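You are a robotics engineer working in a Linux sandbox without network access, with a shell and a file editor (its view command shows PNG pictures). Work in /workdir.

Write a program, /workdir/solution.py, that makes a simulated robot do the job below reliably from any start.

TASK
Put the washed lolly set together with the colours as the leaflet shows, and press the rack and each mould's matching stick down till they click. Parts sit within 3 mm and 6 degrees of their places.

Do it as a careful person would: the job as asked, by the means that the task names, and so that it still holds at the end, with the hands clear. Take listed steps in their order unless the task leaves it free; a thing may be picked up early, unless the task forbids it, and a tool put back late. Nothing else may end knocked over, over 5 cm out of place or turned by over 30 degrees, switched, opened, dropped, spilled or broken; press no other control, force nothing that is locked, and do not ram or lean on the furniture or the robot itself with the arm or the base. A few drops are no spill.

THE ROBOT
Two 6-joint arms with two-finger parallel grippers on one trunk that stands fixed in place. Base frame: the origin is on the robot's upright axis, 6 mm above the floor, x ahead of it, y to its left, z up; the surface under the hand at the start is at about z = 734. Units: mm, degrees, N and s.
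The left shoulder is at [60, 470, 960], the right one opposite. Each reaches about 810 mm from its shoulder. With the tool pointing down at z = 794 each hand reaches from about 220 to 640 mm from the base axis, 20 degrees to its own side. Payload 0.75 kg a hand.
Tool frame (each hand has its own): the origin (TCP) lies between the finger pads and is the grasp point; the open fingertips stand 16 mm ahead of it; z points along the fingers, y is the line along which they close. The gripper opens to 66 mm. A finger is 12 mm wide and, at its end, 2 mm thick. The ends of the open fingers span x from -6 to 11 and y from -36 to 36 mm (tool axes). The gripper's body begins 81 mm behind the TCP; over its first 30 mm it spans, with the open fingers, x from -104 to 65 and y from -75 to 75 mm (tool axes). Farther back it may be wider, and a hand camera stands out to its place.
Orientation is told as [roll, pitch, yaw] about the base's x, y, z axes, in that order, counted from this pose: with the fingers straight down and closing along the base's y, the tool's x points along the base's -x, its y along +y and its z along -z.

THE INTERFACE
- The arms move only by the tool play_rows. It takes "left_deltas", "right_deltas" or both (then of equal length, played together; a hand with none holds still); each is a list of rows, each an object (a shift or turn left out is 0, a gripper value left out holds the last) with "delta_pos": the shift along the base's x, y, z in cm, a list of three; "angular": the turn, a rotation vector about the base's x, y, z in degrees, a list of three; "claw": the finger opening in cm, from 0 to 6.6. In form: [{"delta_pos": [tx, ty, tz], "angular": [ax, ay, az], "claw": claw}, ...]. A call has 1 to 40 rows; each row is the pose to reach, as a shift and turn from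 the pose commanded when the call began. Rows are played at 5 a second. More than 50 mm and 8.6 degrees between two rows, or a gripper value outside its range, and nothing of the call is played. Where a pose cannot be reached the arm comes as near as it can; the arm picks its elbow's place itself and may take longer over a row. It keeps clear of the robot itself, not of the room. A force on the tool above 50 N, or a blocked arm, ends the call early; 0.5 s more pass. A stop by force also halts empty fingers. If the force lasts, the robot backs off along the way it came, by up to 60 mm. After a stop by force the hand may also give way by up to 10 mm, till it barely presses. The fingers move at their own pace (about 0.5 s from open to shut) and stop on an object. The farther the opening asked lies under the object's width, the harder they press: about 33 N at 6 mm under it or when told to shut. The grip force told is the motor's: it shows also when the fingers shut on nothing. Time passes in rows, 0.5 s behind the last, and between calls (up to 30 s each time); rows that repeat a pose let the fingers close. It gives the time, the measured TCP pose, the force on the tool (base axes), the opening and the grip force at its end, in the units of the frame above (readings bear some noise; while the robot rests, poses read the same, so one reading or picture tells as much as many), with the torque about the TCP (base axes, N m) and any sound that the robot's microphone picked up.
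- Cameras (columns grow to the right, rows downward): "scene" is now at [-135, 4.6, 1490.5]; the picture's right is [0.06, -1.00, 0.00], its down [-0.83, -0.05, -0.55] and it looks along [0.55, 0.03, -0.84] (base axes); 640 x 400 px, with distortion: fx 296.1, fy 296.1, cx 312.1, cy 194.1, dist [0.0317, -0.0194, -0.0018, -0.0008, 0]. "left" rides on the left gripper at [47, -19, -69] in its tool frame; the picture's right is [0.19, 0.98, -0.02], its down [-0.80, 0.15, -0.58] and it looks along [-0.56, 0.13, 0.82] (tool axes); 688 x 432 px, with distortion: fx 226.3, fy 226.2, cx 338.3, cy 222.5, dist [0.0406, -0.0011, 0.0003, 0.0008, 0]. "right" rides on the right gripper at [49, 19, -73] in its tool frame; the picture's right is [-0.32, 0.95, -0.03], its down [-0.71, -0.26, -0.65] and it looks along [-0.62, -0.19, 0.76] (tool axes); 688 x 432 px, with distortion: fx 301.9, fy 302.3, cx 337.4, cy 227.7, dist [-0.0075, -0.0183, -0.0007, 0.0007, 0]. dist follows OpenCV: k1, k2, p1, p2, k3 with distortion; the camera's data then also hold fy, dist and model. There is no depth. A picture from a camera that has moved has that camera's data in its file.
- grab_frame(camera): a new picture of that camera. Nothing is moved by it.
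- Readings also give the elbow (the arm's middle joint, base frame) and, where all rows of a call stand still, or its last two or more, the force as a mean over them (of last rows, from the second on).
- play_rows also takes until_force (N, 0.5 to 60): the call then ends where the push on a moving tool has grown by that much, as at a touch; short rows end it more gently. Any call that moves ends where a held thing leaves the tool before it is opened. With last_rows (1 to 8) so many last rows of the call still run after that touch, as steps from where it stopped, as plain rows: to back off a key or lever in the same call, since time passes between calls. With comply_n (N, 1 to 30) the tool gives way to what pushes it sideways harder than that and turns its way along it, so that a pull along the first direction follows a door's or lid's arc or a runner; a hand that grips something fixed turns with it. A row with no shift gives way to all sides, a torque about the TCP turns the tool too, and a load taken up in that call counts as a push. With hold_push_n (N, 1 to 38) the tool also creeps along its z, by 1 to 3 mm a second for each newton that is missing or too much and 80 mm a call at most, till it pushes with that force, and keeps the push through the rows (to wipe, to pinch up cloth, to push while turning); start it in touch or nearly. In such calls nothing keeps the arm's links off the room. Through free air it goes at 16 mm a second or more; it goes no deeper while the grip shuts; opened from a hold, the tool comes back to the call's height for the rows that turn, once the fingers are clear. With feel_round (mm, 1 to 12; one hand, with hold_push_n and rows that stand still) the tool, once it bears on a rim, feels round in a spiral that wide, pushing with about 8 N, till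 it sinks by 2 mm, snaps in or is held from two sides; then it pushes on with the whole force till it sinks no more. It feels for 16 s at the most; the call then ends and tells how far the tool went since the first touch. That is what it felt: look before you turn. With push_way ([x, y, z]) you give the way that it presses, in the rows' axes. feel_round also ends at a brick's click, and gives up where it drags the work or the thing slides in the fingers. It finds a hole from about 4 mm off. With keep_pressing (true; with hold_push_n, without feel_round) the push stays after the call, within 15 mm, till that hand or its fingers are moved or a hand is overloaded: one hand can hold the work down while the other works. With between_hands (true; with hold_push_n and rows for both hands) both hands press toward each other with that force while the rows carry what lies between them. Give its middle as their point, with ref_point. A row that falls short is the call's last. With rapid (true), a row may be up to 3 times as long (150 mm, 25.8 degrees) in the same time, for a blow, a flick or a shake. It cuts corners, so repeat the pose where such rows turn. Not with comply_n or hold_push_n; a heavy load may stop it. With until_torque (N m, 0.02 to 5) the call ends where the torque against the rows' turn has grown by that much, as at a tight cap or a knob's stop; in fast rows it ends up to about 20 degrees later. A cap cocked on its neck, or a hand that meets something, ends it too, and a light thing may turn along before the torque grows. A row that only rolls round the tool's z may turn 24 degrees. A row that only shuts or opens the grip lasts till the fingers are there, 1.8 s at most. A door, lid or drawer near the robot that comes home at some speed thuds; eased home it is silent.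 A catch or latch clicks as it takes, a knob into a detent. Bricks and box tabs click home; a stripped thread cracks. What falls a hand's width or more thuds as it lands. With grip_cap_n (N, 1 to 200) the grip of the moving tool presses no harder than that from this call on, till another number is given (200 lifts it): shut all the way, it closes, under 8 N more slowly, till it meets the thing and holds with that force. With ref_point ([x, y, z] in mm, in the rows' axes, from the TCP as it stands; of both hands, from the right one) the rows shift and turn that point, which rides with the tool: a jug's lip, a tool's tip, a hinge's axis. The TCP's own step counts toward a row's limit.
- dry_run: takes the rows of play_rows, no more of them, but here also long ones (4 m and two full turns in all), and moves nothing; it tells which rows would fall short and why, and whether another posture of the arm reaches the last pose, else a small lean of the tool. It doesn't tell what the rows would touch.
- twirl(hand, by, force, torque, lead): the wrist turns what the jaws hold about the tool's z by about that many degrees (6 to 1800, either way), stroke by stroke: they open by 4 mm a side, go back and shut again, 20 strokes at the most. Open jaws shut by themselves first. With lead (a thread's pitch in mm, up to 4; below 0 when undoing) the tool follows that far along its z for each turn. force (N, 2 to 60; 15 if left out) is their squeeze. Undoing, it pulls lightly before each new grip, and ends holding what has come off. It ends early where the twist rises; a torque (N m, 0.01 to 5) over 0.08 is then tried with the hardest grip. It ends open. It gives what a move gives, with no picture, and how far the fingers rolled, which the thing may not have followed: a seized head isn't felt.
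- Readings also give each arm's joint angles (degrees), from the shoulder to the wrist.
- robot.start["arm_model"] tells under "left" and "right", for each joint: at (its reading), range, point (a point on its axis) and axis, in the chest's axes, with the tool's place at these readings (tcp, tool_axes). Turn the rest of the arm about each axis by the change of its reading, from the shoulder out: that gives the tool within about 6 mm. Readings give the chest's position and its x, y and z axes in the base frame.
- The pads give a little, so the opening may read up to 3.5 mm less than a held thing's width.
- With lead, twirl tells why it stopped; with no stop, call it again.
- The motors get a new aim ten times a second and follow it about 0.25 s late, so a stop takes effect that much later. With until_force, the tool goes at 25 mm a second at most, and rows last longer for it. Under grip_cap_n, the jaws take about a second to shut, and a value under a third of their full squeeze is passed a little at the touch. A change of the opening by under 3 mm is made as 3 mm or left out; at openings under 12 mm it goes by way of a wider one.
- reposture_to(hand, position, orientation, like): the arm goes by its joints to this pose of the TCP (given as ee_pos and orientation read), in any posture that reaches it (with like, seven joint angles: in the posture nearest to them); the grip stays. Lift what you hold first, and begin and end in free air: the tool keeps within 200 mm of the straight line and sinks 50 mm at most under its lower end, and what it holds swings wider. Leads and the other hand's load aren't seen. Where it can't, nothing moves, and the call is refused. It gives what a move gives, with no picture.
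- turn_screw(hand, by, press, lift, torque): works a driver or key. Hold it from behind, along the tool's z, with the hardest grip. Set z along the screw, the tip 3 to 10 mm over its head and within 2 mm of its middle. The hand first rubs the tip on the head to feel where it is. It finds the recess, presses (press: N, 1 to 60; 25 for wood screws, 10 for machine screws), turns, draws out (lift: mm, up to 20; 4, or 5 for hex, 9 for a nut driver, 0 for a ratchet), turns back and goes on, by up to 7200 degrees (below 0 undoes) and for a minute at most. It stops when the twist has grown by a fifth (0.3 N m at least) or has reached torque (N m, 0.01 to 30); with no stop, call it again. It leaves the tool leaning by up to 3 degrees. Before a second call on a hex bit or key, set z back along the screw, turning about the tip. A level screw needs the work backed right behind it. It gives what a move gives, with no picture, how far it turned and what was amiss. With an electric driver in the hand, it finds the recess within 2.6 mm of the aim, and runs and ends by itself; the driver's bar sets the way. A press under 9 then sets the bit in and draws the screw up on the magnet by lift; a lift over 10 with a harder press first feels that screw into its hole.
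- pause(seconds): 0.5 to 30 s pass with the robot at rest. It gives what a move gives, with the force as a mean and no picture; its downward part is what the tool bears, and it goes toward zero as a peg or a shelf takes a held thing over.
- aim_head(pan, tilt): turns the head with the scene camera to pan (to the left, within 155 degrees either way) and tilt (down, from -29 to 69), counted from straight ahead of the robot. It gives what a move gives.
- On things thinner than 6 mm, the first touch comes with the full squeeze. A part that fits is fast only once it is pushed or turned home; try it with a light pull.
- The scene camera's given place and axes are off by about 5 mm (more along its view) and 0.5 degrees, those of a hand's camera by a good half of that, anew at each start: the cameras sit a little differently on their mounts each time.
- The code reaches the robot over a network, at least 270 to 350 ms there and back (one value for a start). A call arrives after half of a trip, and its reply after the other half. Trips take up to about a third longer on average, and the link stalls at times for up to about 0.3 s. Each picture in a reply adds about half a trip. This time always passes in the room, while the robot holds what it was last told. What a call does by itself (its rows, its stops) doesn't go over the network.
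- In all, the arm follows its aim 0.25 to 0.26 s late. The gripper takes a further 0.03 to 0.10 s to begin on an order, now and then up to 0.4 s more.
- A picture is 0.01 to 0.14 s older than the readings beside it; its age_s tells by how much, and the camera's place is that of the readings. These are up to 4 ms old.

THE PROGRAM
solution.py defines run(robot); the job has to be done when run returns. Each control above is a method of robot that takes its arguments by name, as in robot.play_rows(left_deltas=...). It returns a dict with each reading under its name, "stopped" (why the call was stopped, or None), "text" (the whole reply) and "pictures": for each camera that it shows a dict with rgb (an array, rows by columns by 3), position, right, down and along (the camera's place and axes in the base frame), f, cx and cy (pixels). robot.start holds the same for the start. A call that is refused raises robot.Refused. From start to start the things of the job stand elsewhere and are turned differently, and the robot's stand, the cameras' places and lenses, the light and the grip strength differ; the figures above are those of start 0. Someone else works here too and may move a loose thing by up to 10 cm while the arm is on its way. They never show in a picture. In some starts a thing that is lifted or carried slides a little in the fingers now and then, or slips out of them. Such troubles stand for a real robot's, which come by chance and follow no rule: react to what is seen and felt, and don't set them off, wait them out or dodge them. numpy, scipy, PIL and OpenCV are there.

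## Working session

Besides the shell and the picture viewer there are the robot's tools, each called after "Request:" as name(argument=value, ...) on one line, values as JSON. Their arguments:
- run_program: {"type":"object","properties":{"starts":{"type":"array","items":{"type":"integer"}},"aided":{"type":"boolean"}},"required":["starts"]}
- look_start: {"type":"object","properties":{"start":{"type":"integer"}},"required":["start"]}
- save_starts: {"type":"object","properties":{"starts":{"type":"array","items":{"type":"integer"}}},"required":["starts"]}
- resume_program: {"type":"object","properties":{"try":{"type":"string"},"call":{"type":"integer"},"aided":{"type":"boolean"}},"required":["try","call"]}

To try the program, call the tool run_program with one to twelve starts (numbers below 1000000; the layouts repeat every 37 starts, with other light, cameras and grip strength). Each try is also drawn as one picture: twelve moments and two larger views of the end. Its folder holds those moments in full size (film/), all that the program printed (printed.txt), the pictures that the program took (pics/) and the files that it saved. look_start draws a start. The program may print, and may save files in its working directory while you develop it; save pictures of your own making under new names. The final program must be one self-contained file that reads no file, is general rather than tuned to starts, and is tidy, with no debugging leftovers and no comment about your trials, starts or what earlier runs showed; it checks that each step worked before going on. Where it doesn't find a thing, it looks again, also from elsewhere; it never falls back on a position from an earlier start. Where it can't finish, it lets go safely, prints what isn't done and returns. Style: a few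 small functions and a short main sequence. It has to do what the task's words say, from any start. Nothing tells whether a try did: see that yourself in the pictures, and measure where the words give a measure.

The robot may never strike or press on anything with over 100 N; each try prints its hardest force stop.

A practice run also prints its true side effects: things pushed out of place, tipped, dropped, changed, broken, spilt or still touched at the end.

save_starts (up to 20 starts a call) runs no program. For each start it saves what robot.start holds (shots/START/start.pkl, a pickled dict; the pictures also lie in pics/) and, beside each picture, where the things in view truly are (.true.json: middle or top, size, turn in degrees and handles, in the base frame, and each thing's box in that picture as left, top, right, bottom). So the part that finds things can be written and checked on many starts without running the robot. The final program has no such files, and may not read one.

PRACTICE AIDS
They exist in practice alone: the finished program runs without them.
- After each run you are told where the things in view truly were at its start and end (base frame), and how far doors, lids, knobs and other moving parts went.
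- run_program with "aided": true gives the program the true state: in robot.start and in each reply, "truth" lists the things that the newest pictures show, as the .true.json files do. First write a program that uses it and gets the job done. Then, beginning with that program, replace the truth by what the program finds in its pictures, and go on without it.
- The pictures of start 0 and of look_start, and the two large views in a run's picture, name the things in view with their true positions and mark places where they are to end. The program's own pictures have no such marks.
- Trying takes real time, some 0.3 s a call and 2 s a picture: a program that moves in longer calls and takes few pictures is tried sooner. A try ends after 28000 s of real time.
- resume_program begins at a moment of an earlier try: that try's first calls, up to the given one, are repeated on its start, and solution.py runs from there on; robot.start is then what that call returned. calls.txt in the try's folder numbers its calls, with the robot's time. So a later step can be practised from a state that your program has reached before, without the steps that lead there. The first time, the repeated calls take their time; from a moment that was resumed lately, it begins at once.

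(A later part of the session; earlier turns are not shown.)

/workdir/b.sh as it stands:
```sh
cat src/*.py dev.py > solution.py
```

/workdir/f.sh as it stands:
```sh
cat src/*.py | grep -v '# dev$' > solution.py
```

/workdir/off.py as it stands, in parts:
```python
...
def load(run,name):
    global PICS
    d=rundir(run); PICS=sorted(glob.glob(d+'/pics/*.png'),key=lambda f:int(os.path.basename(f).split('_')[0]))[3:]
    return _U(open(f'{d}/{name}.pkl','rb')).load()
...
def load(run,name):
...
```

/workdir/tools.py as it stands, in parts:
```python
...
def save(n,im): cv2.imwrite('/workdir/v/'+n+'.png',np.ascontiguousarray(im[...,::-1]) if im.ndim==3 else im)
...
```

View /workdir/runs/035_start58/film.png

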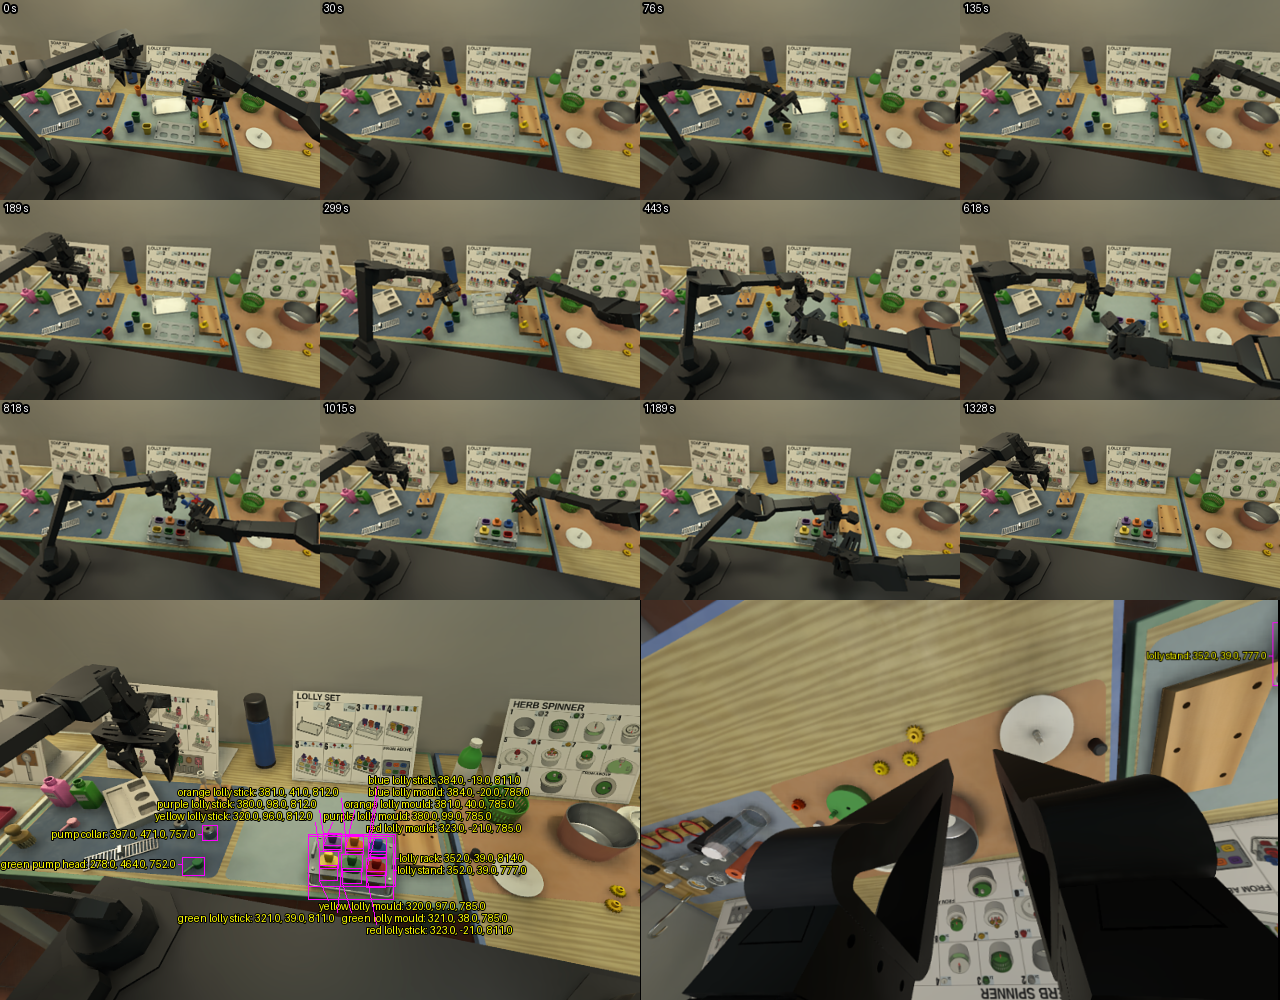

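```bash
cd /workdir && sh f.sh && grep -n -i 'dev\b\|dump\|REC\.\|open(\|pickle\|print' solution.py; python -m pyflakes solution.py 2>&1 | head; awk 'length>120' solution.py | wc -l; cp solution.py old/final_v9.py; head -5 runs/035_start58/calls.txt; grep -c snap runs/035_start58/calls.txt; ls runs/035_start58 | head -40
```

```text
1798:            print(mishap)
1891:        print("Stopped:", mishap)
1893:    print(f"Not in place: {missing or 'all parts'}" if missing or not bench.parts else "The lolly set is put together.")
python3.13: No module named pyflakes
0
1 3.1 s play_rows
2 8.0 s play_rows
3 8.3 s grab_frame
4 11.0 s play_rows
5 11.4 s grab_frame
0
at0.pkl
at101.pkl
at133.pkl
at172.pkl
at187.pkl
at193.pkl
at213.pkl
at238.pkl
at262.pkl
at281.pkl
at299.pkl
at317.pkl
at370.pkl
at422.pkl
at455.pkl
at471.pkl
at517.pkl
at566.pkl
at625.pkl
calls.txt
film
film.png
log.txt
look.pkl
pics
printed.txt
rec.pkl
route429.pkl
route490.pkl
route541.pkl
route566.pkl
route600.pkl
see104rack.pkl
see106rack.pkl
see113rack.pkl
see113stand.pkl
see120rack.pkl
see120stand.pkl
see129rack.pkl
see133rack.pkl
```

Request:
run_program(starts=[2000,2001,2002,2003,2004,2005,2006,2007,2008,2009,2010,2011])

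```text
start 2000: the program ran to its end; ended at 1272 s after 600 calls; force stops 0; side effects: none; picture: runs/036_start2000/film.png
truly, at the start (base frame, mm): lolly stand middle [528.0, 185.0, 781.0], turned -95.0 degrees; purple lolly mould middle [563.0, 482.0, 781.0], turned 98.0 degrees; yellow lolly mould middle [364.0, 415.0, 781.0], turned -86.0 degrees; green lolly mould middle [444.0, 407.0, 781.0], turned 84.0 degrees; red lolly mould middle [547.0, 369.0, 781.0], turned -17.0 degrees; orange lolly mould middle [364.0, 310.0, 781.0], turned 50.0 degrees; blue lolly mould middle [470.0, 494.0, 781.0], turned 19.0 degrees; lolly rack middle [352.0, 153.0, 760.0], turned -77.0 degrees; purple lolly stick middle [652.0, -79.0, 767.0], turned 70.0 degrees; yellow lolly stick middle [333.0, -108.0, 767.0], turned -91.0 degrees; green lolly stick middle [322.0, -4.0, 767.0], turned -143.0 degrees; red lolly stick middle [571.0, 29.0, 767.0], turned -168.0 degrees; orange lolly stick middle [489.0, -93.0, 793.0], turned 104.0 degrees; blue lolly stick middle [486.0, 33.0, 767.0], turned 95.0 degrees; stick block middle [484.0, -56.0, 762.0], turned -83.0 degrees; pump barrel middle [517.0, 559.0, 803.0], turned -107.0 degrees
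truly, at the end (base frame, mm): lolly stand middle [362.0, 131.0, 781.0], turned -95.0 degrees; purple lolly mould middle [338.0, 188.0, 788.0], turned -92.0 degrees; yellow lolly mould middle [334.0, 133.0, 788.0], turned -94.0 degrees; green lolly mould middle [329.0, 78.0, 788.0], turned 85.0 degrees; red lolly mould middle [395.0, 183.0, 788.0], turned 85.0 degrees; orange lolly mould middle [388.0, 128.0, 788.0], turned 85.0 degrees; blue lolly mould middle [384.0, 73.0, 788.0], turned -94.0 degrees; lolly rack middle [362.0, 131.0, 816.0], turned 85.0 degrees; purple lolly stick middle [339.0, 189.0, 813.0], turned 84.0 degrees; yellow lolly stick middle [334.0, 133.0, 813.0], turned 85.0 degrees; green lolly stick middle [329.0, 79.0, 813.0], turned 87.0 degrees; red lolly stick middle [395.0, 183.0, 814.0], turned -95.0 degrees; orange lolly stick middle [388.0, 127.0, 814.0], turned 87.0 degrees; blue lolly stick middle [384.0, 73.0, 813.0], turned -95.0 degrees; green pump head middle [288.0, 501.0, 759.0], turned -81.0 degrees; pump collar middle [368.0, 526.0, 764.0], turned 102.0 degrees
something is in the left hand's way
The lolly set is put together.

start 2001: the program ran to its end; ended at 1317 s after 608 calls; force stops 0; side effects: none; picture: runs/036_start2001/film.png
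truly, at the start (base frame, mm): lolly stand middle [531.0, 26.0, 776.0], turned -79.0 degrees; purple lolly mould middle [495.0, 187.0, 776.0], turned -145.0 degrees; yellow lolly mould middle [302.0, 145.0, 776.0], turned -46.0 degrees; green lolly mould middle [372.0, 286.0, 776.0], turned -112.0 degrees; red lolly mould middle [527.0, 266.0, 776.0], turned 131.0 degrees; orange lolly mould middle [361.0, 225.0, 776.0], turned 1.0 degrees; blue lolly mould middle [255.0, 264.0, 776.0], turned -68.0 degrees; lolly rack middle [358.0, -2.0, 754.0], turned -72.0 degrees; purple lolly stick middle [469.0, -347.0, 738.0], turned 154.0 degrees; yellow lolly stick middle [648.0, -187.0, 761.0], turned 20.0 degrees; green lolly stick middle [352.0, -169.0, 761.0], turned 150.0 degrees; red lolly stick middle [560.0, -139.0, 761.0], turned -109.0 degrees; orange lolly stick middle [358.0, -299.0, 761.0], turned 163.0 degrees; blue lolly stick middle [623.0, -269.0, 759.0], turned -45.0 degrees; pump collar middle [318.0, 337.0, 756.0], turned 74.0 degrees; pump barrel middle [524.0, 388.0, 795.0], turned -75.0 degrees
truly, at the end (base frame, mm): lolly stand middle [353.0, 21.0, 776.0], turned -90.0 degrees; purple lolly mould middle [322.0, 82.0, 784.0], turned -91.0 degrees; yellow lolly mould middle [321.0, 20.0, 784.0], turned -90.0 degrees; green lolly mould middle [322.0, -40.0, 784.0], turned 91.0 degrees; red lolly mould middle [383.0, 82.0, 784.0], turned -90.0 degrees; orange lolly mould middle [383.0, 21.0, 784.0], turned 91.0 degrees; blue lolly mould middle [383.0, -40.0, 784.0], turned 91.0 degrees; lolly rack middle [353.0, 21.0, 814.0], turned -90.0 degrees; purple lolly stick middle [322.0, 82.0, 812.0], turned -90.0 degrees; yellow lolly stick middle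 [321.0, 20.0, 812.0], turned -91.0 degrees; green lolly stick middle [322.0, -40.0, 812.0], turned 88.0 degrees; red lolly stick middle [383.0, 82.0, 812.0], turned -89.0 degrees; orange lolly stick middle [383.0, 21.0, 812.0], turned -91.0 degrees; blue lolly stick middle [383.0, -40.0, 812.0], turned -89.0 degrees; pump collar middle [371.0, 406.0, 756.0], turned 63.0 degrees; pump barrel middle [511.0, 435.0, 795.0], turned -75.0 degrees
the right arm stopped: stopped in row 5 (right hand): the held thing left the tool; the commanded pose is now the measured one
The lolly set is put together.

start 2002: the program ran to its end; ended at 1396 s after 633 calls; force stops 0; side effects: none; picture: runs/036_start2002/film.png
truly, at the start (base frame, mm): lolly stand middle [622.0, 51.0, 775.0], turned -91.0 degrees; purple lolly mould middle [587.0, 229.0, 774.0], turned -159.0 degrees; yellow lolly mould middle [733.0, 261.0, 774.0], turned 115.0 degrees; red lolly mould middle [350.0, 137.0, 774.0], turned -121.0 degrees; blue lolly mould middle [401.0, 274.0, 774.0], turned -22.0 degrees; orange lolly mould middle [505.0, 103.0, 774.0], turned -57.0 degrees; green lolly mould middle [470.0, 246.0, 774.0], turned -109.0 degrees; lolly rack middle [409.0, -74.0, 754.0], turned 83.0 degrees; purple lolly stick middle [588.0, -333.0, 761.0], turned -155.0 degrees; yellow lolly stick middle [575.0, -108.0, 761.0], turned 77.0 degrees; red lolly stick middle [629.0, -228.0, 761.0], turned -23.0 degrees; blue lolly stick middle [288.0, -192.0, 761.0], turned 66.0 degrees; orange lolly stick middle [535.0, -171.0, 761.0], turned 79.0 degrees; green lolly stick middle [350.0, -400.0, 761.0], turned 45.0 degrees; stick block middle [444.0, -267.0, 755.0],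 turned -99.0 degrees; green pump head middle [379.0, 361.0, 752.0], turned -94.0 degrees
truly, at the end (base frame, mm): lolly stand middle [381.0, -37.0, 775.0], turned -91.0 degrees; purple lolly mould middle [355.0, 19.0, 782.0], turned 89.0 degrees; yellow lolly mould middle [352.0, -36.0, 782.0], turned 89.0 degrees; red lolly mould middle [351.0, -94.0, 782.0], turned -92.0 degrees; blue lolly mould middle [410.0, 19.0, 782.0], turned 88.0 degrees; orange lolly mould middle [409.0, -37.0, 782.0], turned -91.0 degrees; green lolly mould middle [408.0, -95.0, 782.0], turned 89.0 degrees; lolly rack middle [381.0, -37.0, 810.0], turned 89.0 degrees; purple lolly stick middle [354.0, 21.0, 808.0], turned -92.0 degrees; yellow lolly stick middle [352.0, -36.0, 808.0], turned 88.0 degrees; red lolly stick middle [351.0, -94.0, 808.0], turned -92.0 degrees; blue lolly stick middle [410.0, 18.0, 809.0], turned 89.0 degrees; orange lolly stick middle [409.0, -36.0, 808.0], turned 89.0 degrees; green lolly stick middle [408.0, -94.0, 808.0], turned 89.0 degrees; crank grip middle [394.0, -452.0, 755.0], turned 101.0 degrees; drive plate middle [309.0, -542.0, 767.0], turned -145.0 degrees
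The lolly set is put together.

start 2003: the program ran to its end; ended at 1203 s after 563 calls; force stops 0; side effects: none; picture: runs/036_start2003/film.png
truly, at the start (base frame, mm): lolly stand middle [501.0, 62.0, 773.0], turned -86.0 degrees; orange lolly mould middle [379.0, 282.0, 772.0], turned 23.0 degrees; blue lolly mould middle [533.0, 335.0, 772.0], turned 113.0 degrees; green lolly mould middle [601.0, 232.0, 772.0], turned -88.0 degrees; purple lolly mould middle [634.0, 140.0, 772.0], turned 80.0 degrees; yellow lolly mould middle [720.0, 300.0, 772.0], turned 110.0 degrees; red lolly mould middle [458.0, 233.0, 772.0], turned 119.0 degrees; lolly rack middle [330.0, 70.0, 750.0], turned -95.0 degrees; orange lolly stick middle [458.0, -226.0, 775.0], turned 35.0 degrees; blue lolly stick middle [430.0, -123.0, 785.0], turned 108.0 degrees; green lolly stick middle [624.0, -141.0, 757.0], turned 157.0 degrees; purple lolly stick middle [370.0, -79.0, 757.0], turned 107.0 degrees; yellow lolly stick middle [296.0, -95.0, 757.0], turned 137.0 degrees; red lolly stick middle [507.0, -81.0, 757.0], turned 72.0 degrees; pump collar middle [399.0, 401.0, 752.0], turned 105.0 degrees; pump barrel middle [562.0, 413.0, 792.0], turned -105.0 degrees
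truly, at the end (base frame, mm): lolly stand middle [354.0, 106.0, 773.0], turned -88.0 degrees; orange lolly mould middle [321.0, 167.0, 780.0], turned -88.0 degrees; blue lolly mould middle [323.0, 105.0, 780.0], turned 93.0 degrees; green lolly mould middle [327.0, 43.0, 780.0], turned -88.0 degrees; purple lolly mould middle [383.0, 167.0, 780.0], turned -90.0 degrees; yellow lolly mould middle [386.0, 106.0, 780.0], turned 91.0 degrees; red lolly mould middle [388.0, 46.0, 780.0], turned -89.0 degrees; lolly rack middle [354.0, 106.0, 811.0], turned -88.0 degrees; orange lolly stick middle [321.0, 167.0, 808.0], turned 92.0 degrees; blue lolly stick middle [323.0, 105.0, 808.0], turned 92.0 degrees; green lolly stick middle [327.0, 43.0, 808.0], turned 92.0 degrees; purple lolly stick middle [383.0, 167.0, 808.0], turned 92.0 degrees; yellow lolly stick middle [386.0, 106.0, 808.0], turned 92.0 degrees; red lolly stick middle [388.0, 46.0, 808.0], turned 92.0 degrees; drive plate middle [327.0, -464.0, 765.0], turned -51.0 degrees; green pump head middle [344.0, 447.0, 747.0], turned -83.0 degrees
The lolly set is put together.

start 2004: the program ran to its end; ended at 1404 s after 599 calls; force stops 0; side effects: none; picture: runs/036_start2004/film.png
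truly, at the start (base frame, mm): lolly stand middle [558.0, -49.0, 776.0], turned -95.0 degrees; red lolly mould middle [607.0, 102.0, 776.0], turned 0.0 degrees; yellow lolly mould middle [470.0, 182.0, 776.0], turned 3.0 degrees; purple lolly mould middle [559.0, 279.0, 776.0], turned 153.0 degrees; blue lolly mould middle [351.0, 214.0, 776.0], turned -38.0 degrees; green lolly mould middle [556.0, 173.0, 776.0], turned -23.0 degrees; orange lolly mould middle [654.0, 190.0, 776.0], turned 174.0 degrees; lolly rack middle [382.0, 7.0, 752.0], turned -94.0 degrees; red lolly stick middle [260.0, -219.0, 760.0], turned -4.0 degrees; yellow lolly stick middle [423.0, -156.0, 760.0], turned 68.0 degrees; purple lolly stick middle [319.0, -267.0, 790.0], turned 179.0 degrees; blue lolly stick middle [541.0, -303.0, 760.0], turned 167.0 degrees; green lolly stick middle [381.0, -330.0, 760.0], turned -103.0 degrees; orange lolly stick middle [550.0, -231.0, 760.0], turned 142.0 degrees; stick block middle [407.0, -244.0, 754.0], turned -103.0 degrees; pump collar middle [470.0, 329.0, 754.0], turned 50.0 degrees
truly, at the end (base frame, mm): lolly stand middle [359.0, -24.0, 776.0], turned -96.0 degrees; red lolly mould middle [334.0, 43.0, 784.0], turned -96.0 degrees; yellow lolly mould middle [327.0, -19.0, 784.0], turned 83.0 degrees; purple lolly mould middle [321.0, -84.0, 784.0], turned 84.0 degrees; blue lolly mould middle [397.0, 36.0, 784.0], turned 83.0 degrees; green lolly mould middle [390.0, -26.0, 784.0], turned -96.0 degrees; orange lolly mould middle [383.0, -92.0, 784.0], turned 84.0 degrees; lolly rack middle [359.0, -24.0, 816.0], turned -96.0 degrees; red lolly stick middle [334.0, 43.0, 813.0], turned -96.0 degrees; yellow lolly stick middle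 [327.0, -19.0, 813.0], turned 83.0 degrees; purple lolly stick middle [321.0, -84.0, 813.0], turned -96.0 degrees; blue lolly stick middle [397.0, 36.0, 813.0], turned 83.0 degrees; green lolly stick middle [390.0, -26.0, 813.0], turned 83.0 degrees; orange lolly stick middle [383.0, -92.0, 813.0], turned 84.0 degrees; crank grip middle [312.0, -429.0, 754.0], turned 122.0 degrees; drive plate middle [231.0, -517.0, 767.0], turned -110.0 degrees
the left arm stopped: stopped in row 9 (left hand): the held thing left the tool; the commanded pose is now the measured one
The lolly set is put together.

start 2005: the program ran to its end; ended at 1325 s after 605 calls; force stops 0; side effects: none; picture: runs/036_start2005/film.png
truly, at the start (base frame, mm): lolly stand middle [531.0, -95.0, 782.0], turned -106.0 degrees; green lolly mould middle [463.0, 180.0, 781.0], turned -97.0 degrees; purple lolly mould middle [348.0, 197.0, 781.0], turned 11.0 degrees; red lolly mould middle [524.0, 100.0, 781.0], turned -46.0 degrees; orange lolly mould middle [627.0, 68.0, 781.0], turned -38.0 degrees; yellow lolly mould middle [657.0, 142.0, 781.0], turned 66.0 degrees; blue lolly mould middle [376.0, 140.0, 781.0], turned 128.0 degrees; lolly rack middle [352.0, -54.0, 760.0], turned -102.0 degrees; green lolly stick middle [527.0, -332.0, 767.0], turned 164.0 degrees; purple lolly stick middle [447.0, -240.0, 767.0], turned 74.0 degrees; red lolly stick middle [480.0, -299.0, 794.0], turned -141.0 degrees; orange lolly stick middle [253.0, -345.0, 767.0], turned -169.0 degrees; yellow lolly stick middle [314.0, -194.0, 767.0], turned 77.0 degrees; blue lolly stick middle [652.0, -275.0, 767.0], turned 60.0 degrees; stick block middle [401.0, -326.0, 762.0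], turned -99.0 degrees; pump collar middle [433.0, 265.0, 763.0], turned 90.0 degrees
truly, at the end (base frame, mm): lolly stand middle [354.0, -20.0, 782.0], turned -107.0 degrees; green lolly mould middle [342.0, 44.0, 789.0], turned -106.0 degrees; purple lolly mould middle [326.0, -11.0, 789.0], turned 77.0 degrees; red lolly mould middle [308.0, -68.0, 789.0], turned -108.0 degrees; orange lolly mould middle [398.0, 27.0, 789.0], turned -107.0 degrees; yellow lolly mould middle [382.0, -29.0, 789.0], turned -107.0 degrees; blue lolly mould middle [363.0, -85.0, 789.0], turned 73.0 degrees; lolly rack middle [354.0, -20.0, 818.0], turned -107.0 degrees; green lolly stick middle [342.0, 44.0, 816.0], turned 72.0 degrees; purple lolly stick middle [326.0, -11.0, 816.0], turned -108.0 degrees; red lolly stick middle [308.0, -67.0, 816.0], turned -107.0 degrees; orange lolly stick middle [398.0, 27.0, 816.0], turned -107.0 degrees; yellow lolly stick middle [381.0, -30.0, 816.0], turned 73.0 degrees; blue lolly stick middle [364.0, -85.0, 816.0], turned -108.0 degrees; washing-up liquid refill bottle middle [494.0, -508.0, 846.0], turned -128.0 degrees; crank grip middle [414.0, -517.0, 762.0], turned 101.0 degrees
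the left arm is too short
the blue mould can't be put down as it is held
The lolly set is put together.

start 2006: the program ran to its end; ended at 1174 s after 542 calls; force stops 0; side effects: none; picture: runs/036_start2006/film.png
truly, at the start (base frame, mm): lolly stand middle [588.0, 97.0, 783.0], turned -79.0 degrees; purple lolly mould middle [587.0, 290.0, 782.0], turned 137.0 degrees; yellow lolly mould middle [445.0, 328.0, 782.0], turned 21.0 degrees; green lolly mould middle [571.0, 359.0, 782.0], turned 179.0 degrees; red lolly mould middle [412.0, 222.0, 782.0], turned -155.0 degrees; orange lolly mould middle [315.0, 218.0, 782.0], turned -41.0 degrees; blue lolly mould middle [351.0, 378.0, 782.0], turned 6.0 degrees; lolly rack middle [400.0, 42.0, 760.0], turned -61.0 degrees; purple lolly stick middle [343.0, -182.0, 768.0], turned -3.0 degrees; yellow lolly stick middle [633.0, -71.0, 768.0], turned 72.0 degrees; green lolly stick middle [680.0, -128.0, 761.0], turned 139.0 degrees; red lolly stick middle [479.0, -107.0, 795.0], turned -162.0 degrees; orange lolly stick middle [445.0, -250.0, 767.0], turned -85.0 degrees; blue lolly stick middle [554.0, -95.0, 795.0], turned 117.0 degrees; pump collar middle [424.0, 404.0, 763.0], turned 100.0 degrees; pump barrel middle [555.0, 442.0, 802.0], turned -81.0 degrees
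truly, at the end (base frame, mm): lolly stand middle [370.0, 40.0, 783.0], turned -80.0 degrees; purple lolly mould middle [329.0, 93.0, 790.0], turned -79.0 degrees; yellow lolly mould middle [340.0, 34.0, 790.0], turned -79.0 degrees; green lolly mould middle [351.0, -27.0, 790.0], turned 99.0 degrees; red lolly mould middle [390.0, 105.0, 790.0], turned -80.0 degrees; orange lolly mould middle [401.0, 45.0, 790.0], turned -80.0 degrees; blue lolly mould middle [412.0, -13.0, 791.0], turned 101.0 degrees; lolly rack middle [370.0, 40.0, 821.0], turned -79.0 degrees; purple lolly stick middle [329.0, 93.0, 818.0], turned 100.0 degrees; yellow lolly stick middle [340.0, 34.0, 818.0], turned 101.0 degrees; green lolly stick middle [351.0, -27.0, 818.0], turned 100.0 degrees; red lolly stick middle [390.0, 105.0, 818.0], turned -80.0 degrees; orange lolly stick middle [401.0, 45.0, 818.0], turned -79.0 degrees; blue lolly stick middle [412.0, -13.0, 818.0], turned -79.0 degrees; green pump head middle [273.0, 434.0, 757.0], turned -113.0 degrees; pump collar middle [366.0, 538.0, 763.0], turned 62.0 degrees
The lolly set is put together.

start 2007: the program ran to its end; ended at 1302 s after 605 calls; force stops 0; side effects: none; picture: runs/036_start2007/film.png
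truly, at the start (base frame, mm): lolly stand middle [563.0, -59.0, 775.0], turned -114.0 degrees; purple lolly mould middle [575.0, 123.0, 775.0], turned -106.0 degrees; yellow lolly mould middle [601.0, 189.0, 775.0], turned 115.0 degrees; orange lolly mould middle [411.0, 256.0, 775.0], turned -68.0 degrees; green lolly mould middle [655.0, 64.0, 775.0], turned 75.0 degrees; blue lolly mould middle [384.0, 147.0, 775.0], turned -145.0 degrees; red lolly mould middle [479.0, 225.0, 775.0], turned 30.0 degrees; lolly rack middle [397.0, -17.0, 754.0], turned -119.0 degrees; purple lolly stick middle [271.0, -314.0, 761.0], turned 70.0 degrees; yellow lolly stick middle [562.0, -261.0, 761.0], turned -96.0 degrees; orange lolly stick middle [290.0, -197.0, 761.0], turned -26.0 degrees; green lolly stick middle [559.0, -332.0, 761.0], turned -108.0 degrees; blue lolly stick middle [450.0, -198.0, 761.0], turned 55.0 degrees; red lolly stick middle [471.0, -363.0, 761.0], turned 54.0 degrees; stick block middle [423.0, -273.0, 756.0], turned -103.0 degrees; pump collar middle [525.0, 325.0, 758.0], turned 71.0 degrees
truly, at the end (base frame, mm): lolly stand middle [387.0, -25.0, 775.0], turned -91.0 degrees; purple lolly mould middle [361.0, 33.0, 782.0], turned -91.0 degrees; yellow lolly mould middle [359.0, -24.0, 782.0], turned 92.0 degrees; orange lolly mould middle [357.0, -79.0, 782.0], turned 90.0 degrees; green lolly mould middle [417.0, 30.0, 782.0], turned 89.0 degrees; blue lolly mould middle [415.0, -25.0, 782.0], turned 89.0 degrees; red lolly mould middle [413.0, -80.0, 782.0], turned -92.0 degrees; lolly rack middle [387.0, -25.0, 810.0], turned -91.0 degrees; purple lolly stick middle [361.0, 34.0, 807.0], turned -91.0 degrees; yellow lolly stick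 middle [359.0, -24.0, 808.0], turned 88.0 degrees; orange lolly stick middle [358.0, -78.0, 808.0], turned 89.0 degrees; green lolly stick middle [417.0, 30.0, 808.0], turned -92.0 degrees; blue lolly stick middle [415.0, -24.0, 807.0], turned 89.0 degrees; red lolly stick middle [413.0, -80.0, 807.0], turned -92.0 degrees; green pump head middle [404.0, 376.0, 752.0], turned -51.0 degrees; drive plate middle [286.0, -600.0, 768.0], turned -60.0 degrees
The lolly set is put together.

start 2008: the program ran to its end; ended at 1300 s after 561 calls; force stops 0; side effects: none; picture: runs/036_start2008/film.png
truly, at the start (base frame, mm): lolly stand middle [572.0, 75.0, 768.0], turned -88.0 degrees; orange lolly mould middle [461.0, 248.0, 768.0], turned -82.0 degrees; blue lolly mould middle [538.0, 326.0, 768.0], turned -97.0 degrees; green lolly mould middle [400.0, 254.0, 768.0], turned 10.0 degrees; purple lolly mould middle [312.0, 194.0, 768.0], turned 54.0 degrees; yellow lolly mould middle [563.0, 242.0, 768.0], turned 1.0 degrees; red lolly mould middle [339.0, 324.0, 768.0], turned -100.0 degrees; lolly rack middle [406.0, 30.0, 744.0], turned -89.0 degrees; orange lolly stick middle [679.0, -184.0, 752.0], turned 137.0 degrees; blue lolly stick middle [386.0, -268.0, 752.0], turned -120.0 degrees; green lolly stick middle [644.0, -97.0, 752.0], turned -58.0 degrees; purple lolly stick middle [490.0, -64.0, 752.0], turned 85.0 degrees; yellow lolly stick middle [474.0, -287.0, 752.0], turned -79.0 degrees; red lolly stick middle [573.0, -306.0, 752.0], turned -54.0 degrees; pump collar middle [379.0, 393.0, 746.0], turned 139.0 degrees; stick block middle [504.0, -196.0, 747.0], turned -84.0 degrees
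truly, at the end (base frame, mm): lolly stand middle [384.0, 4.0, 768.0], turned -89.0 degrees; orange lolly mould middle [352.0, 66.0, 776.0], turned 91.0 degrees; blue lolly mould middle [353.0, 4.0, 776.0], turned 91.0 degrees; green lolly mould middle [354.0, -60.0, 776.0], turned 90.0 degrees; purple lolly mould middle [414.0, 69.0, 776.0], turned -89.0 degrees; yellow lolly mould middle [417.0, 4.0, 776.0], turned -90.0 degrees; red lolly mould middle [418.0, -60.0, 776.0], turned 91.0 degrees; lolly rack middle [384.0, 4.0, 808.0], turned -89.0 degrees; orange lolly stick middle [352.0, 66.0, 805.0], turned 91.0 degrees; blue lolly stick middle [353.0, 4.0, 805.0], turned -89.0 degrees; green lolly stick middle [354.0, -60.0, 805.0], turned 91.0 degrees; purple lolly stick middle [414.0, 69.0, 805.0], turned 90.0 degrees; yellow lolly stick middle [417.0, 4.0, 805.0], turned 88.0 degrees; red lolly stick middle [418.0, -60.0, 805.0], turned 91.0 degrees; green pump head middle [315.0, 446.0, 741.0], turned -32.0 degrees; pump collar middle [409.0, 458.0, 746.0], turned 149.0 degrees
The lolly set is put together.

start 2009: the program ran to its end; ended at 1459 s after 678 calls; force stops 0; side effects: none; picture: runs/036_start2009/film.png
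truly, at the start (base frame, mm): lolly stand middle [592.0, -26.0, 765.0], turned -99.0 degrees; orange lolly mould middle [421.0, 258.0, 765.0], turned -129.0 degrees; blue lolly mould middle [492.0, 244.0, 765.0], turned -62.0 degrees; green lolly mould middle [659.0, 259.0, 765.0], turned 18.0 degrees; purple lolly mould middle [688.0, 142.0, 765.0], turned -91.0 degrees; yellow lolly mould middle [535.0, 135.0, 765.0], turned 54.0 degrees; red lolly mould middle [416.0, 167.0, 765.0], turned 139.0 degrees; lolly rack middle [390.0, 19.0, 743.0], turned -95.0 degrees; orange lolly stick middle [307.0, -243.0, 751.0], turned -38.0 degrees; blue lolly stick middle [367.0, -148.0, 751.0], turned 130.0 degrees; green lolly stick middle [646.0, -301.0, 750.0], turned -105.0 degrees; purple lolly stick middle [576.0, -269.0, 751.0], turned 124.0 degrees; yellow lolly stick middle [571.0, -199.0, 751.0], turned -160.0 degrees; red lolly stick middle [518.0, -227.0, 778.0], turned 67.0 degrees; pump collar middle [443.0, 340.0, 746.0], turned 66.0 degrees; stick block middle [438.0, -249.0, 745.0], turned -102.0 degrees
truly, at the end (base frame, mm): lolly stand middle [369.0, 21.0, 765.0], turned -100.0 degrees; orange lolly mould middle [351.0, 84.0, 773.0], turned -100.0 degrees; blue lolly mould middle [340.0, 25.0, 773.0], turned 80.0 degrees; green lolly mould middle [330.0, -33.0, 773.0], turned -100.0 degrees; purple lolly mould middle [408.0, 73.0, 773.0], turned -100.0 degrees; yellow lolly mould middle [397.0, 15.0, 773.0], turned -100.0 degrees; red lolly mould middle [388.0, -41.0, 773.0], turned 80.0 degrees; lolly rack middle [369.0, 21.0, 802.0], turned -100.0 degrees; orange lolly stick middle [352.0, 85.0, 800.0], turned 80.0 degrees; blue lolly stick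 middle [340.0, 26.0, 799.0], turned 78.0 degrees; green lolly stick middle [330.0, -33.0, 800.0], turned 81.0 degrees; purple lolly stick middle [409.0, 74.0, 800.0], turned 80.0 degrees; yellow lolly stick middle [398.0, 15.0, 800.0], turned -103.0 degrees; red lolly stick middle [388.0, -42.0, 799.0], turned -101.0 degrees; drive plate middle [315.0, -470.0, 759.0], turned -47.0 degrees; green pump head middle [425.0, 463.0, 741.0], turned -58.0 degrees
The lolly set is put together.

start 2010: the program ran to its end; ended at 1412 s after 679 calls; force stops 0; side effects: none; picture: runs/036_start2010/film.png
truly, at the start (base frame, mm): lolly stand middle [552.0, 136.0, 768.0], turned -102.0 degrees; purple lolly mould middle [366.0, 403.0, 767.0], turned 137.0 degrees; yellow lolly mould middle [426.0, 359.0, 767.0], turned 132.0 degrees; red lolly mould middle [628.0, 340.0, 767.0], turned -171.0 degrees; blue lolly mould middle [455.0, 278.0, 767.0], turned 22.0 degrees; orange lolly mould middle [345.0, 308.0, 767.0], turned 126.0 degrees; green lolly mould middle [604.0, 279.0, 767.0], turned -12.0 degrees; lolly rack middle [367.0, 124.0, 746.0], turned 100.0 degrees; purple lolly stick middle [332.0, -53.0, 753.0], turned -56.0 degrees; yellow lolly stick middle [401.0, -28.0, 753.0], turned 153.0 degrees; red lolly stick middle [676.0, -142.0, 753.0], turned 159.0 degrees; blue lolly stick middle [539.0, -11.0, 753.0], turned -100.0 degrees; orange lolly stick middle [578.0, -172.0, 753.0], turned -52.0 degrees; green lolly stick middle [635.0, -60.0, 753.0], turned -49.0 degrees; spinner bowl middle [536.0, -612.0, 776.0], turned -90.0 degrees; pump collar middle [435.0, 433.0, 749.0], turned 102.0 degrees
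truly, at the end (base frame, mm): lolly stand middle [364.0, 83.0, 768.0], turned -89.0 degrees; purple lolly mould middle [333.0, 140.0, 775.0], turned 91.0 degrees; yellow lolly mould middle [334.0, 82.0, 775.0], turned 92.0 degrees; red lolly mould middle [335.0, 23.0, 775.0], turned 91.0 degrees; blue lolly mould middle [391.0, 141.0, 775.0], turned -89.0 degrees; orange lolly mould middle [393.0, 83.0, 775.0], turned -88.0 degrees; green lolly mould middle [394.0, 26.0, 775.0], turned -88.0 degrees; lolly rack middle [364.0, 83.0, 805.0], turned 91.0 degrees; purple lolly stick middle [333.0, 140.0, 802.0], turned 91.0 degrees; yellow lolly stick middle [334.0, 82.0, 802.0], turned 91.0 degrees; red lolly stick middle [335.0, 23.0, 802.0], turned 90.0 degrees; blue lolly stick middle [391.0, 141.0, 803.0], turned 91.0 degrees; orange lolly stick middle [393.0, 83.0, 802.0], turned -89.0 degrees; green lolly stick middle [394.0, 26.0, 802.0], turned 91.0 degrees; green pump head middle [339.0, 551.0, 744.0], turned -24.0 degrees; pump collar middle [435.0, 433.0, 749.0], turned 102.0 degrees
something is in the right hand's way
the right arm is held up
the right arm is held up
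the right arm is held up
the right arm is held up
something is in the right hand's way
the right arm is held up
the right arm is held up
the right arm is held up
the right arm is held up
the right arm is held up
the right arm is held up
The lolly set is put together.

start 2011: the program ran to its end; ended at 1296 s after 566 calls; force stops 0; side effects: none; picture: runs/036_start2011/film.png
truly, at the start (base frame, mm): lolly stand middle [550.0, 47.0, 776.0], turned -93.0 degrees; yellow lolly mould middle [590.0, 305.0, 775.0], turned 132.0 degrees; green lolly mould middle [594.0, 230.0, 775.0], turned -96.0 degrees; red lolly mould middle [508.0, 315.0, 775.0], turned 7.0 degrees; purple lolly mould middle [386.0, 295.0, 775.0], turned 37.0 degrees; orange lolly mould middle [451.0, 245.0, 775.0], turned 12.0 degrees; blue lolly mould middle [686.0, 253.0, 775.0], turned 33.0 degrees; lolly rack middle [369.0, 69.0, 752.0], turned -95.0 degrees; yellow lolly stick middle [262.0, -227.0, 760.0], turned -109.0 degrees; green lolly stick middle [347.0, -78.0, 760.0], turned -66.0 degrees; red lolly stick middle [558.0, -162.0, 760.0], turned 42.0 degrees; purple lolly stick middle [566.0, -291.0, 760.0], turned -98.0 degrees; orange lolly stick middle [592.0, -214.0, 760.0], turned -42.0 degrees; blue lolly stick middle [567.0, -103.0, 755.0], turned 166.0 degrees; pump collar middle [438.0, 348.0, 754.0], turned 116.0 degrees; pump barrel middle [649.0, 377.0, 793.0], turned -108.0 degrees
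truly, at the end (base frame, mm): lolly stand middle [361.0, 1.0, 776.0], turned -89.0 degrees; yellow lolly mould middle [329.0, 63.0, 784.0], turned 90.0 degrees; green lolly mould middle [330.0, 2.0, 784.0], turned -88.0 degrees; red lolly mould middle [330.0, -64.0, 784.0], turned -90.0 degrees; purple lolly mould middle [393.0, 64.0, 784.0], turned -89.0 degrees; orange lolly mould middle [394.0, 2.0, 784.0], turned 91.0 degrees; blue lolly mould middle [395.0, -63.0, 784.0], turned -89.0 degrees; lolly rack middle [361.0, 1.0, 816.0], turned -89.0 degrees; yellow lolly stick middle [329.0, 63.0, 813.0], turned 90.0 degrees; green lolly stick middle [330.0, 2.0, 813.0], turned 91.0 degrees; red lolly stick middle [330.0, -64.0, 813.0], turned 90.0 degrees; purple lolly stick middle [393.0, 64.0, 813.0], turned -88.0 degrees; orange lolly stick middle [394.0, 2.0, 813.0], turned -89.0 degrees; blue lolly stick middle [395.0, -63.0, 813.0], turned -89.0 degrees; green pump head middle [340.0, 451.0, 748.0], turned -66.0 degrees; drive plate middle [359.0, -519.0, 766.0], turned -133.0 degrees
the right arm finds no free way
The lolly set is put together.
```

View /workdir/runs/036_start2010/film.png

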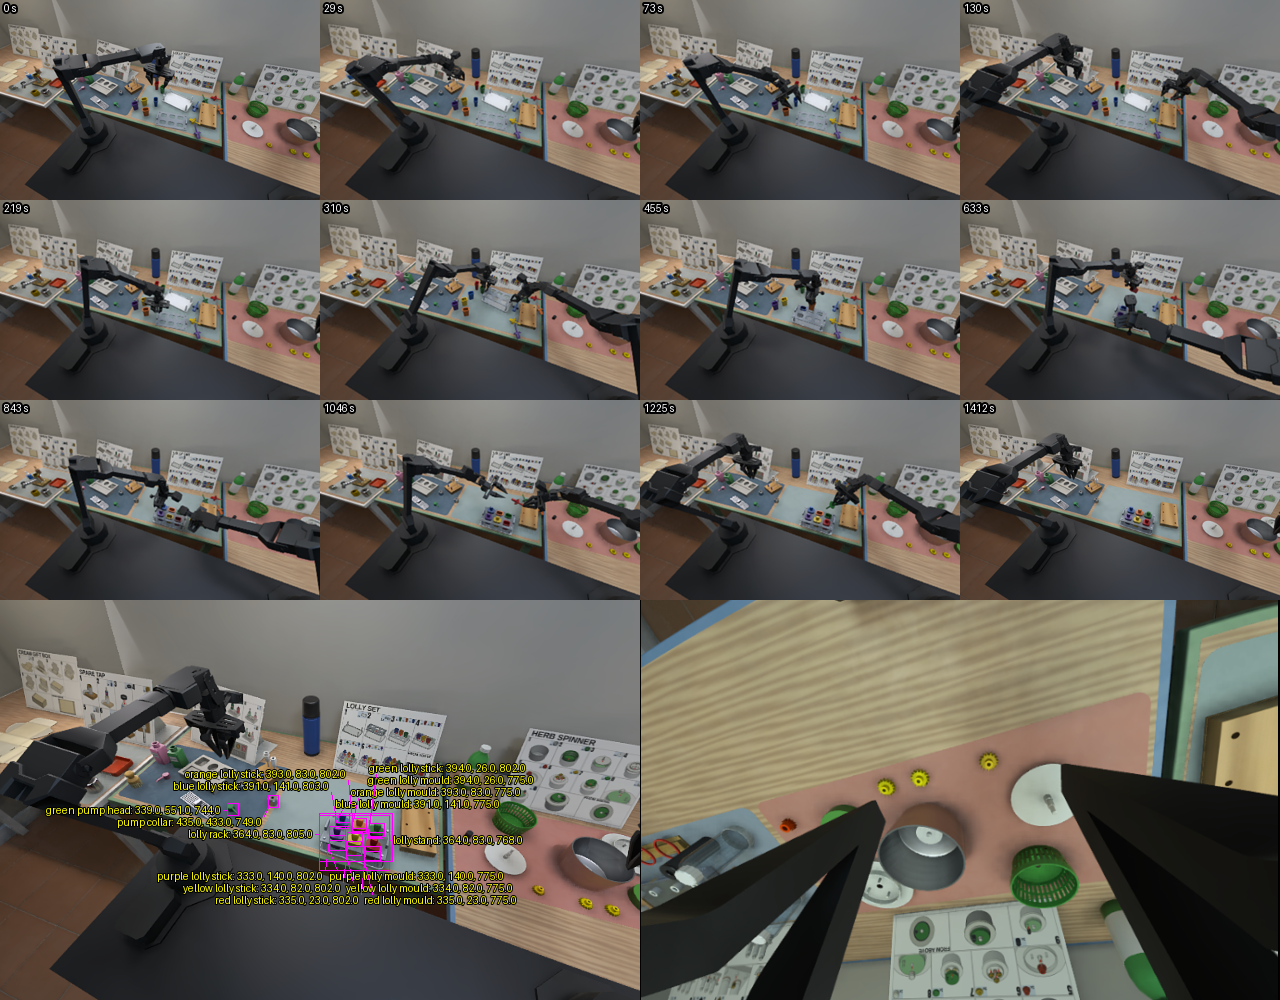

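```bash
cd /workdir; cat pv.py; ls runs/036_start2010 runs/036_start2001/film; python - <<'E'
import json,glob
for f in sorted(glob.glob('/workdir/shots/3/pics/*.true.json')):
    d=json.load(open(f)); d=d if isinstance(d,list) else d.get('things',d)
    print(f,[(t['name'],t.get('middle')) for t in d if 'pump' in t['name']])
from PIL import Image
fs=sorted(glob.glob('/workdir/runs/036_start2001/film/*')); a,b=Image.open(fs[0]),Image.open(fs[11]); print(a.size,fs[0],fs[11])
im=Image.new('RGB',(a.width*2,a.height)); im.paste(a,(0,0)); im.paste(b,(a.width,0)); im.save('/workdir/v/b.png')
E
```

```text
# python pv.py run n... : raw pictures taken at those calls
from off import *
run=sys.argv[1]; d=rundir(run); P=sorted(glob.glob(d+'/pics/*.png'),key=lambda f:int(os.path.basename(f).split('_')[0]))[3:]
N=[n for name,kw,r,n in recs(run) if name=='grab_frame']; ims=[]
for a in sys.argv[2:]:
    k=int(np.argmin(np.abs(np.array(N)-int(a)))); ims.append(label(cv2.resize(cv2.imread(P[k])[...,::-1].copy(),(688,432)),f'{N[k]} '+os.path.basename(P[k])))
save('a',grid(ims,2))
runs/036_start2001/film:
00_0s.png
01_30s.png
02_81s.png
03_121s.png
04_175s.png
05_283s.png
06_458s.png
07_637s.png
08_788s.png
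09_928s.png
10_1163s.png
11_1317s.png

runs/036_start2010:
calls.txt
film
film.png
pics
printed.txt
solution.py
/workdir/shots/3/pics/000_left.true.json [('pump collar', None)]
/workdir/shots/3/pics/000_right.true.json [('pump collar', None)]
/workdir/shots/3/pics/000_scene.true.json [('pump collar', None)]
(640, 400) /workdir/runs/036_start2001/film/00_0s.png /workdir/runs/036_start2001/film/11_1317s.png
```

View /workdir/v/b.png

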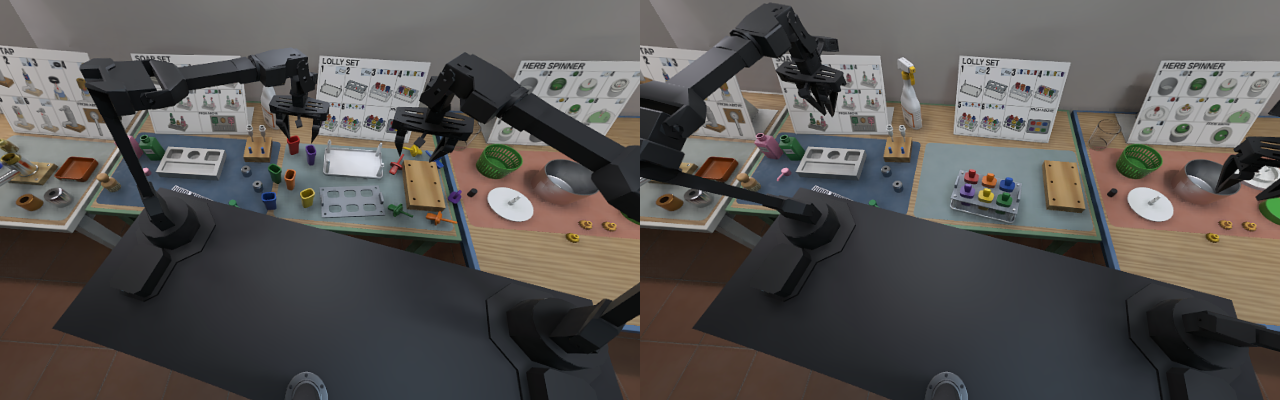

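```bash
cd /workdir && sh b.sh; cat lg.py cj.py
```

```text
# python lg.py run [pattern] : prints steps with mishaps (or matching the pattern)
import sys,glob,re
for d in sorted(glob.glob('runs/'+sys.argv[1].replace('_','_start')),key=lambda d:int(d.split('start')[1])):
    L=open(d+'/log.txt').read(); S=L.split('STEP '); print('==',d[5:])
    for s in S:
        if (re.search(sys.argv[2],s.split('\n')[0]) if len(sys.argv)>2 else ('MISHAP' in s or 'Traceback' in s)):
            for l in s.strip().split('\n'):
                if 'MISHAP' in l or "['stops so" in l: continue
                l=re.sub(r'-0\.(?=[ \]])','0',l); l=re.sub(r'(\d)\.(?=[ \]])',r'\1',l); l=re.sub(r' +',' ',l).replace('[ ','[').replace(' ]',']')
                if 'stopped in row' in l and l.startswith(' ['): continue
                print(l[:130])
# python cj.py run from to : calls with aim and read joints
from off import *
run,a,b=sys.argv[1],int(sys.argv[2]),int(sys.argv[3]); aim={}
def rd(r,n):
    P=shift(*r[n+'_ee_pos']); P[:3,:3]=Rotation.from_euler('xyz',r[n+'_orientation'],True).as_matrix()*(-1,1,-1); return P
for name,kw,r,n in recs(run):
    if name=='start':
        for h,s in (('left',1),('right',-1)): aim[h]=tool_pose(s,joint_angles(s,rd(r,h))-(0,1.05,.3,0,0,0))
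    if name=='play_rows' and isinstance(r,dict):
        h='left' if 'left_deltas' in kw else 'right'; s=1 if h=='left' else -1; row=kw[h+'_deltas'][-1]
        P=aim[h].copy(); P[:3,3]+=np.array(row['delta_pos'])*10; P[:3,:3]=Rotation.from_rotvec(row['angular'],degrees=True).as_matrix()@P[:3,:3]; aim[h]=P
        if a<=n<=b:
            q=joint_angles(s,rd(r,h)); ex=[l[:150] for l in r['text'].split('\n') if not l.startswith(('left_','right_','chest','head','t:','stops so')) and 'joints allow' not in l]
            with np.printoptions(precision=1): print(n,h[0],len(kw[h+'_deltas']),'p',rd(r,h)[:3,3].round().astype(int),'q',q,'trail',q-joint_angles(s,P),'F',np.round(r[h+'_contact_force']).astype(int),r[h+'_gripper_width'],*ex)
        if r['stopped'] or 'out of reach' in r['text']: aim[h]=tool_pose(s,joint_angles(s,rd(r,h))-(0,1.05,.3,0,0,0))
```

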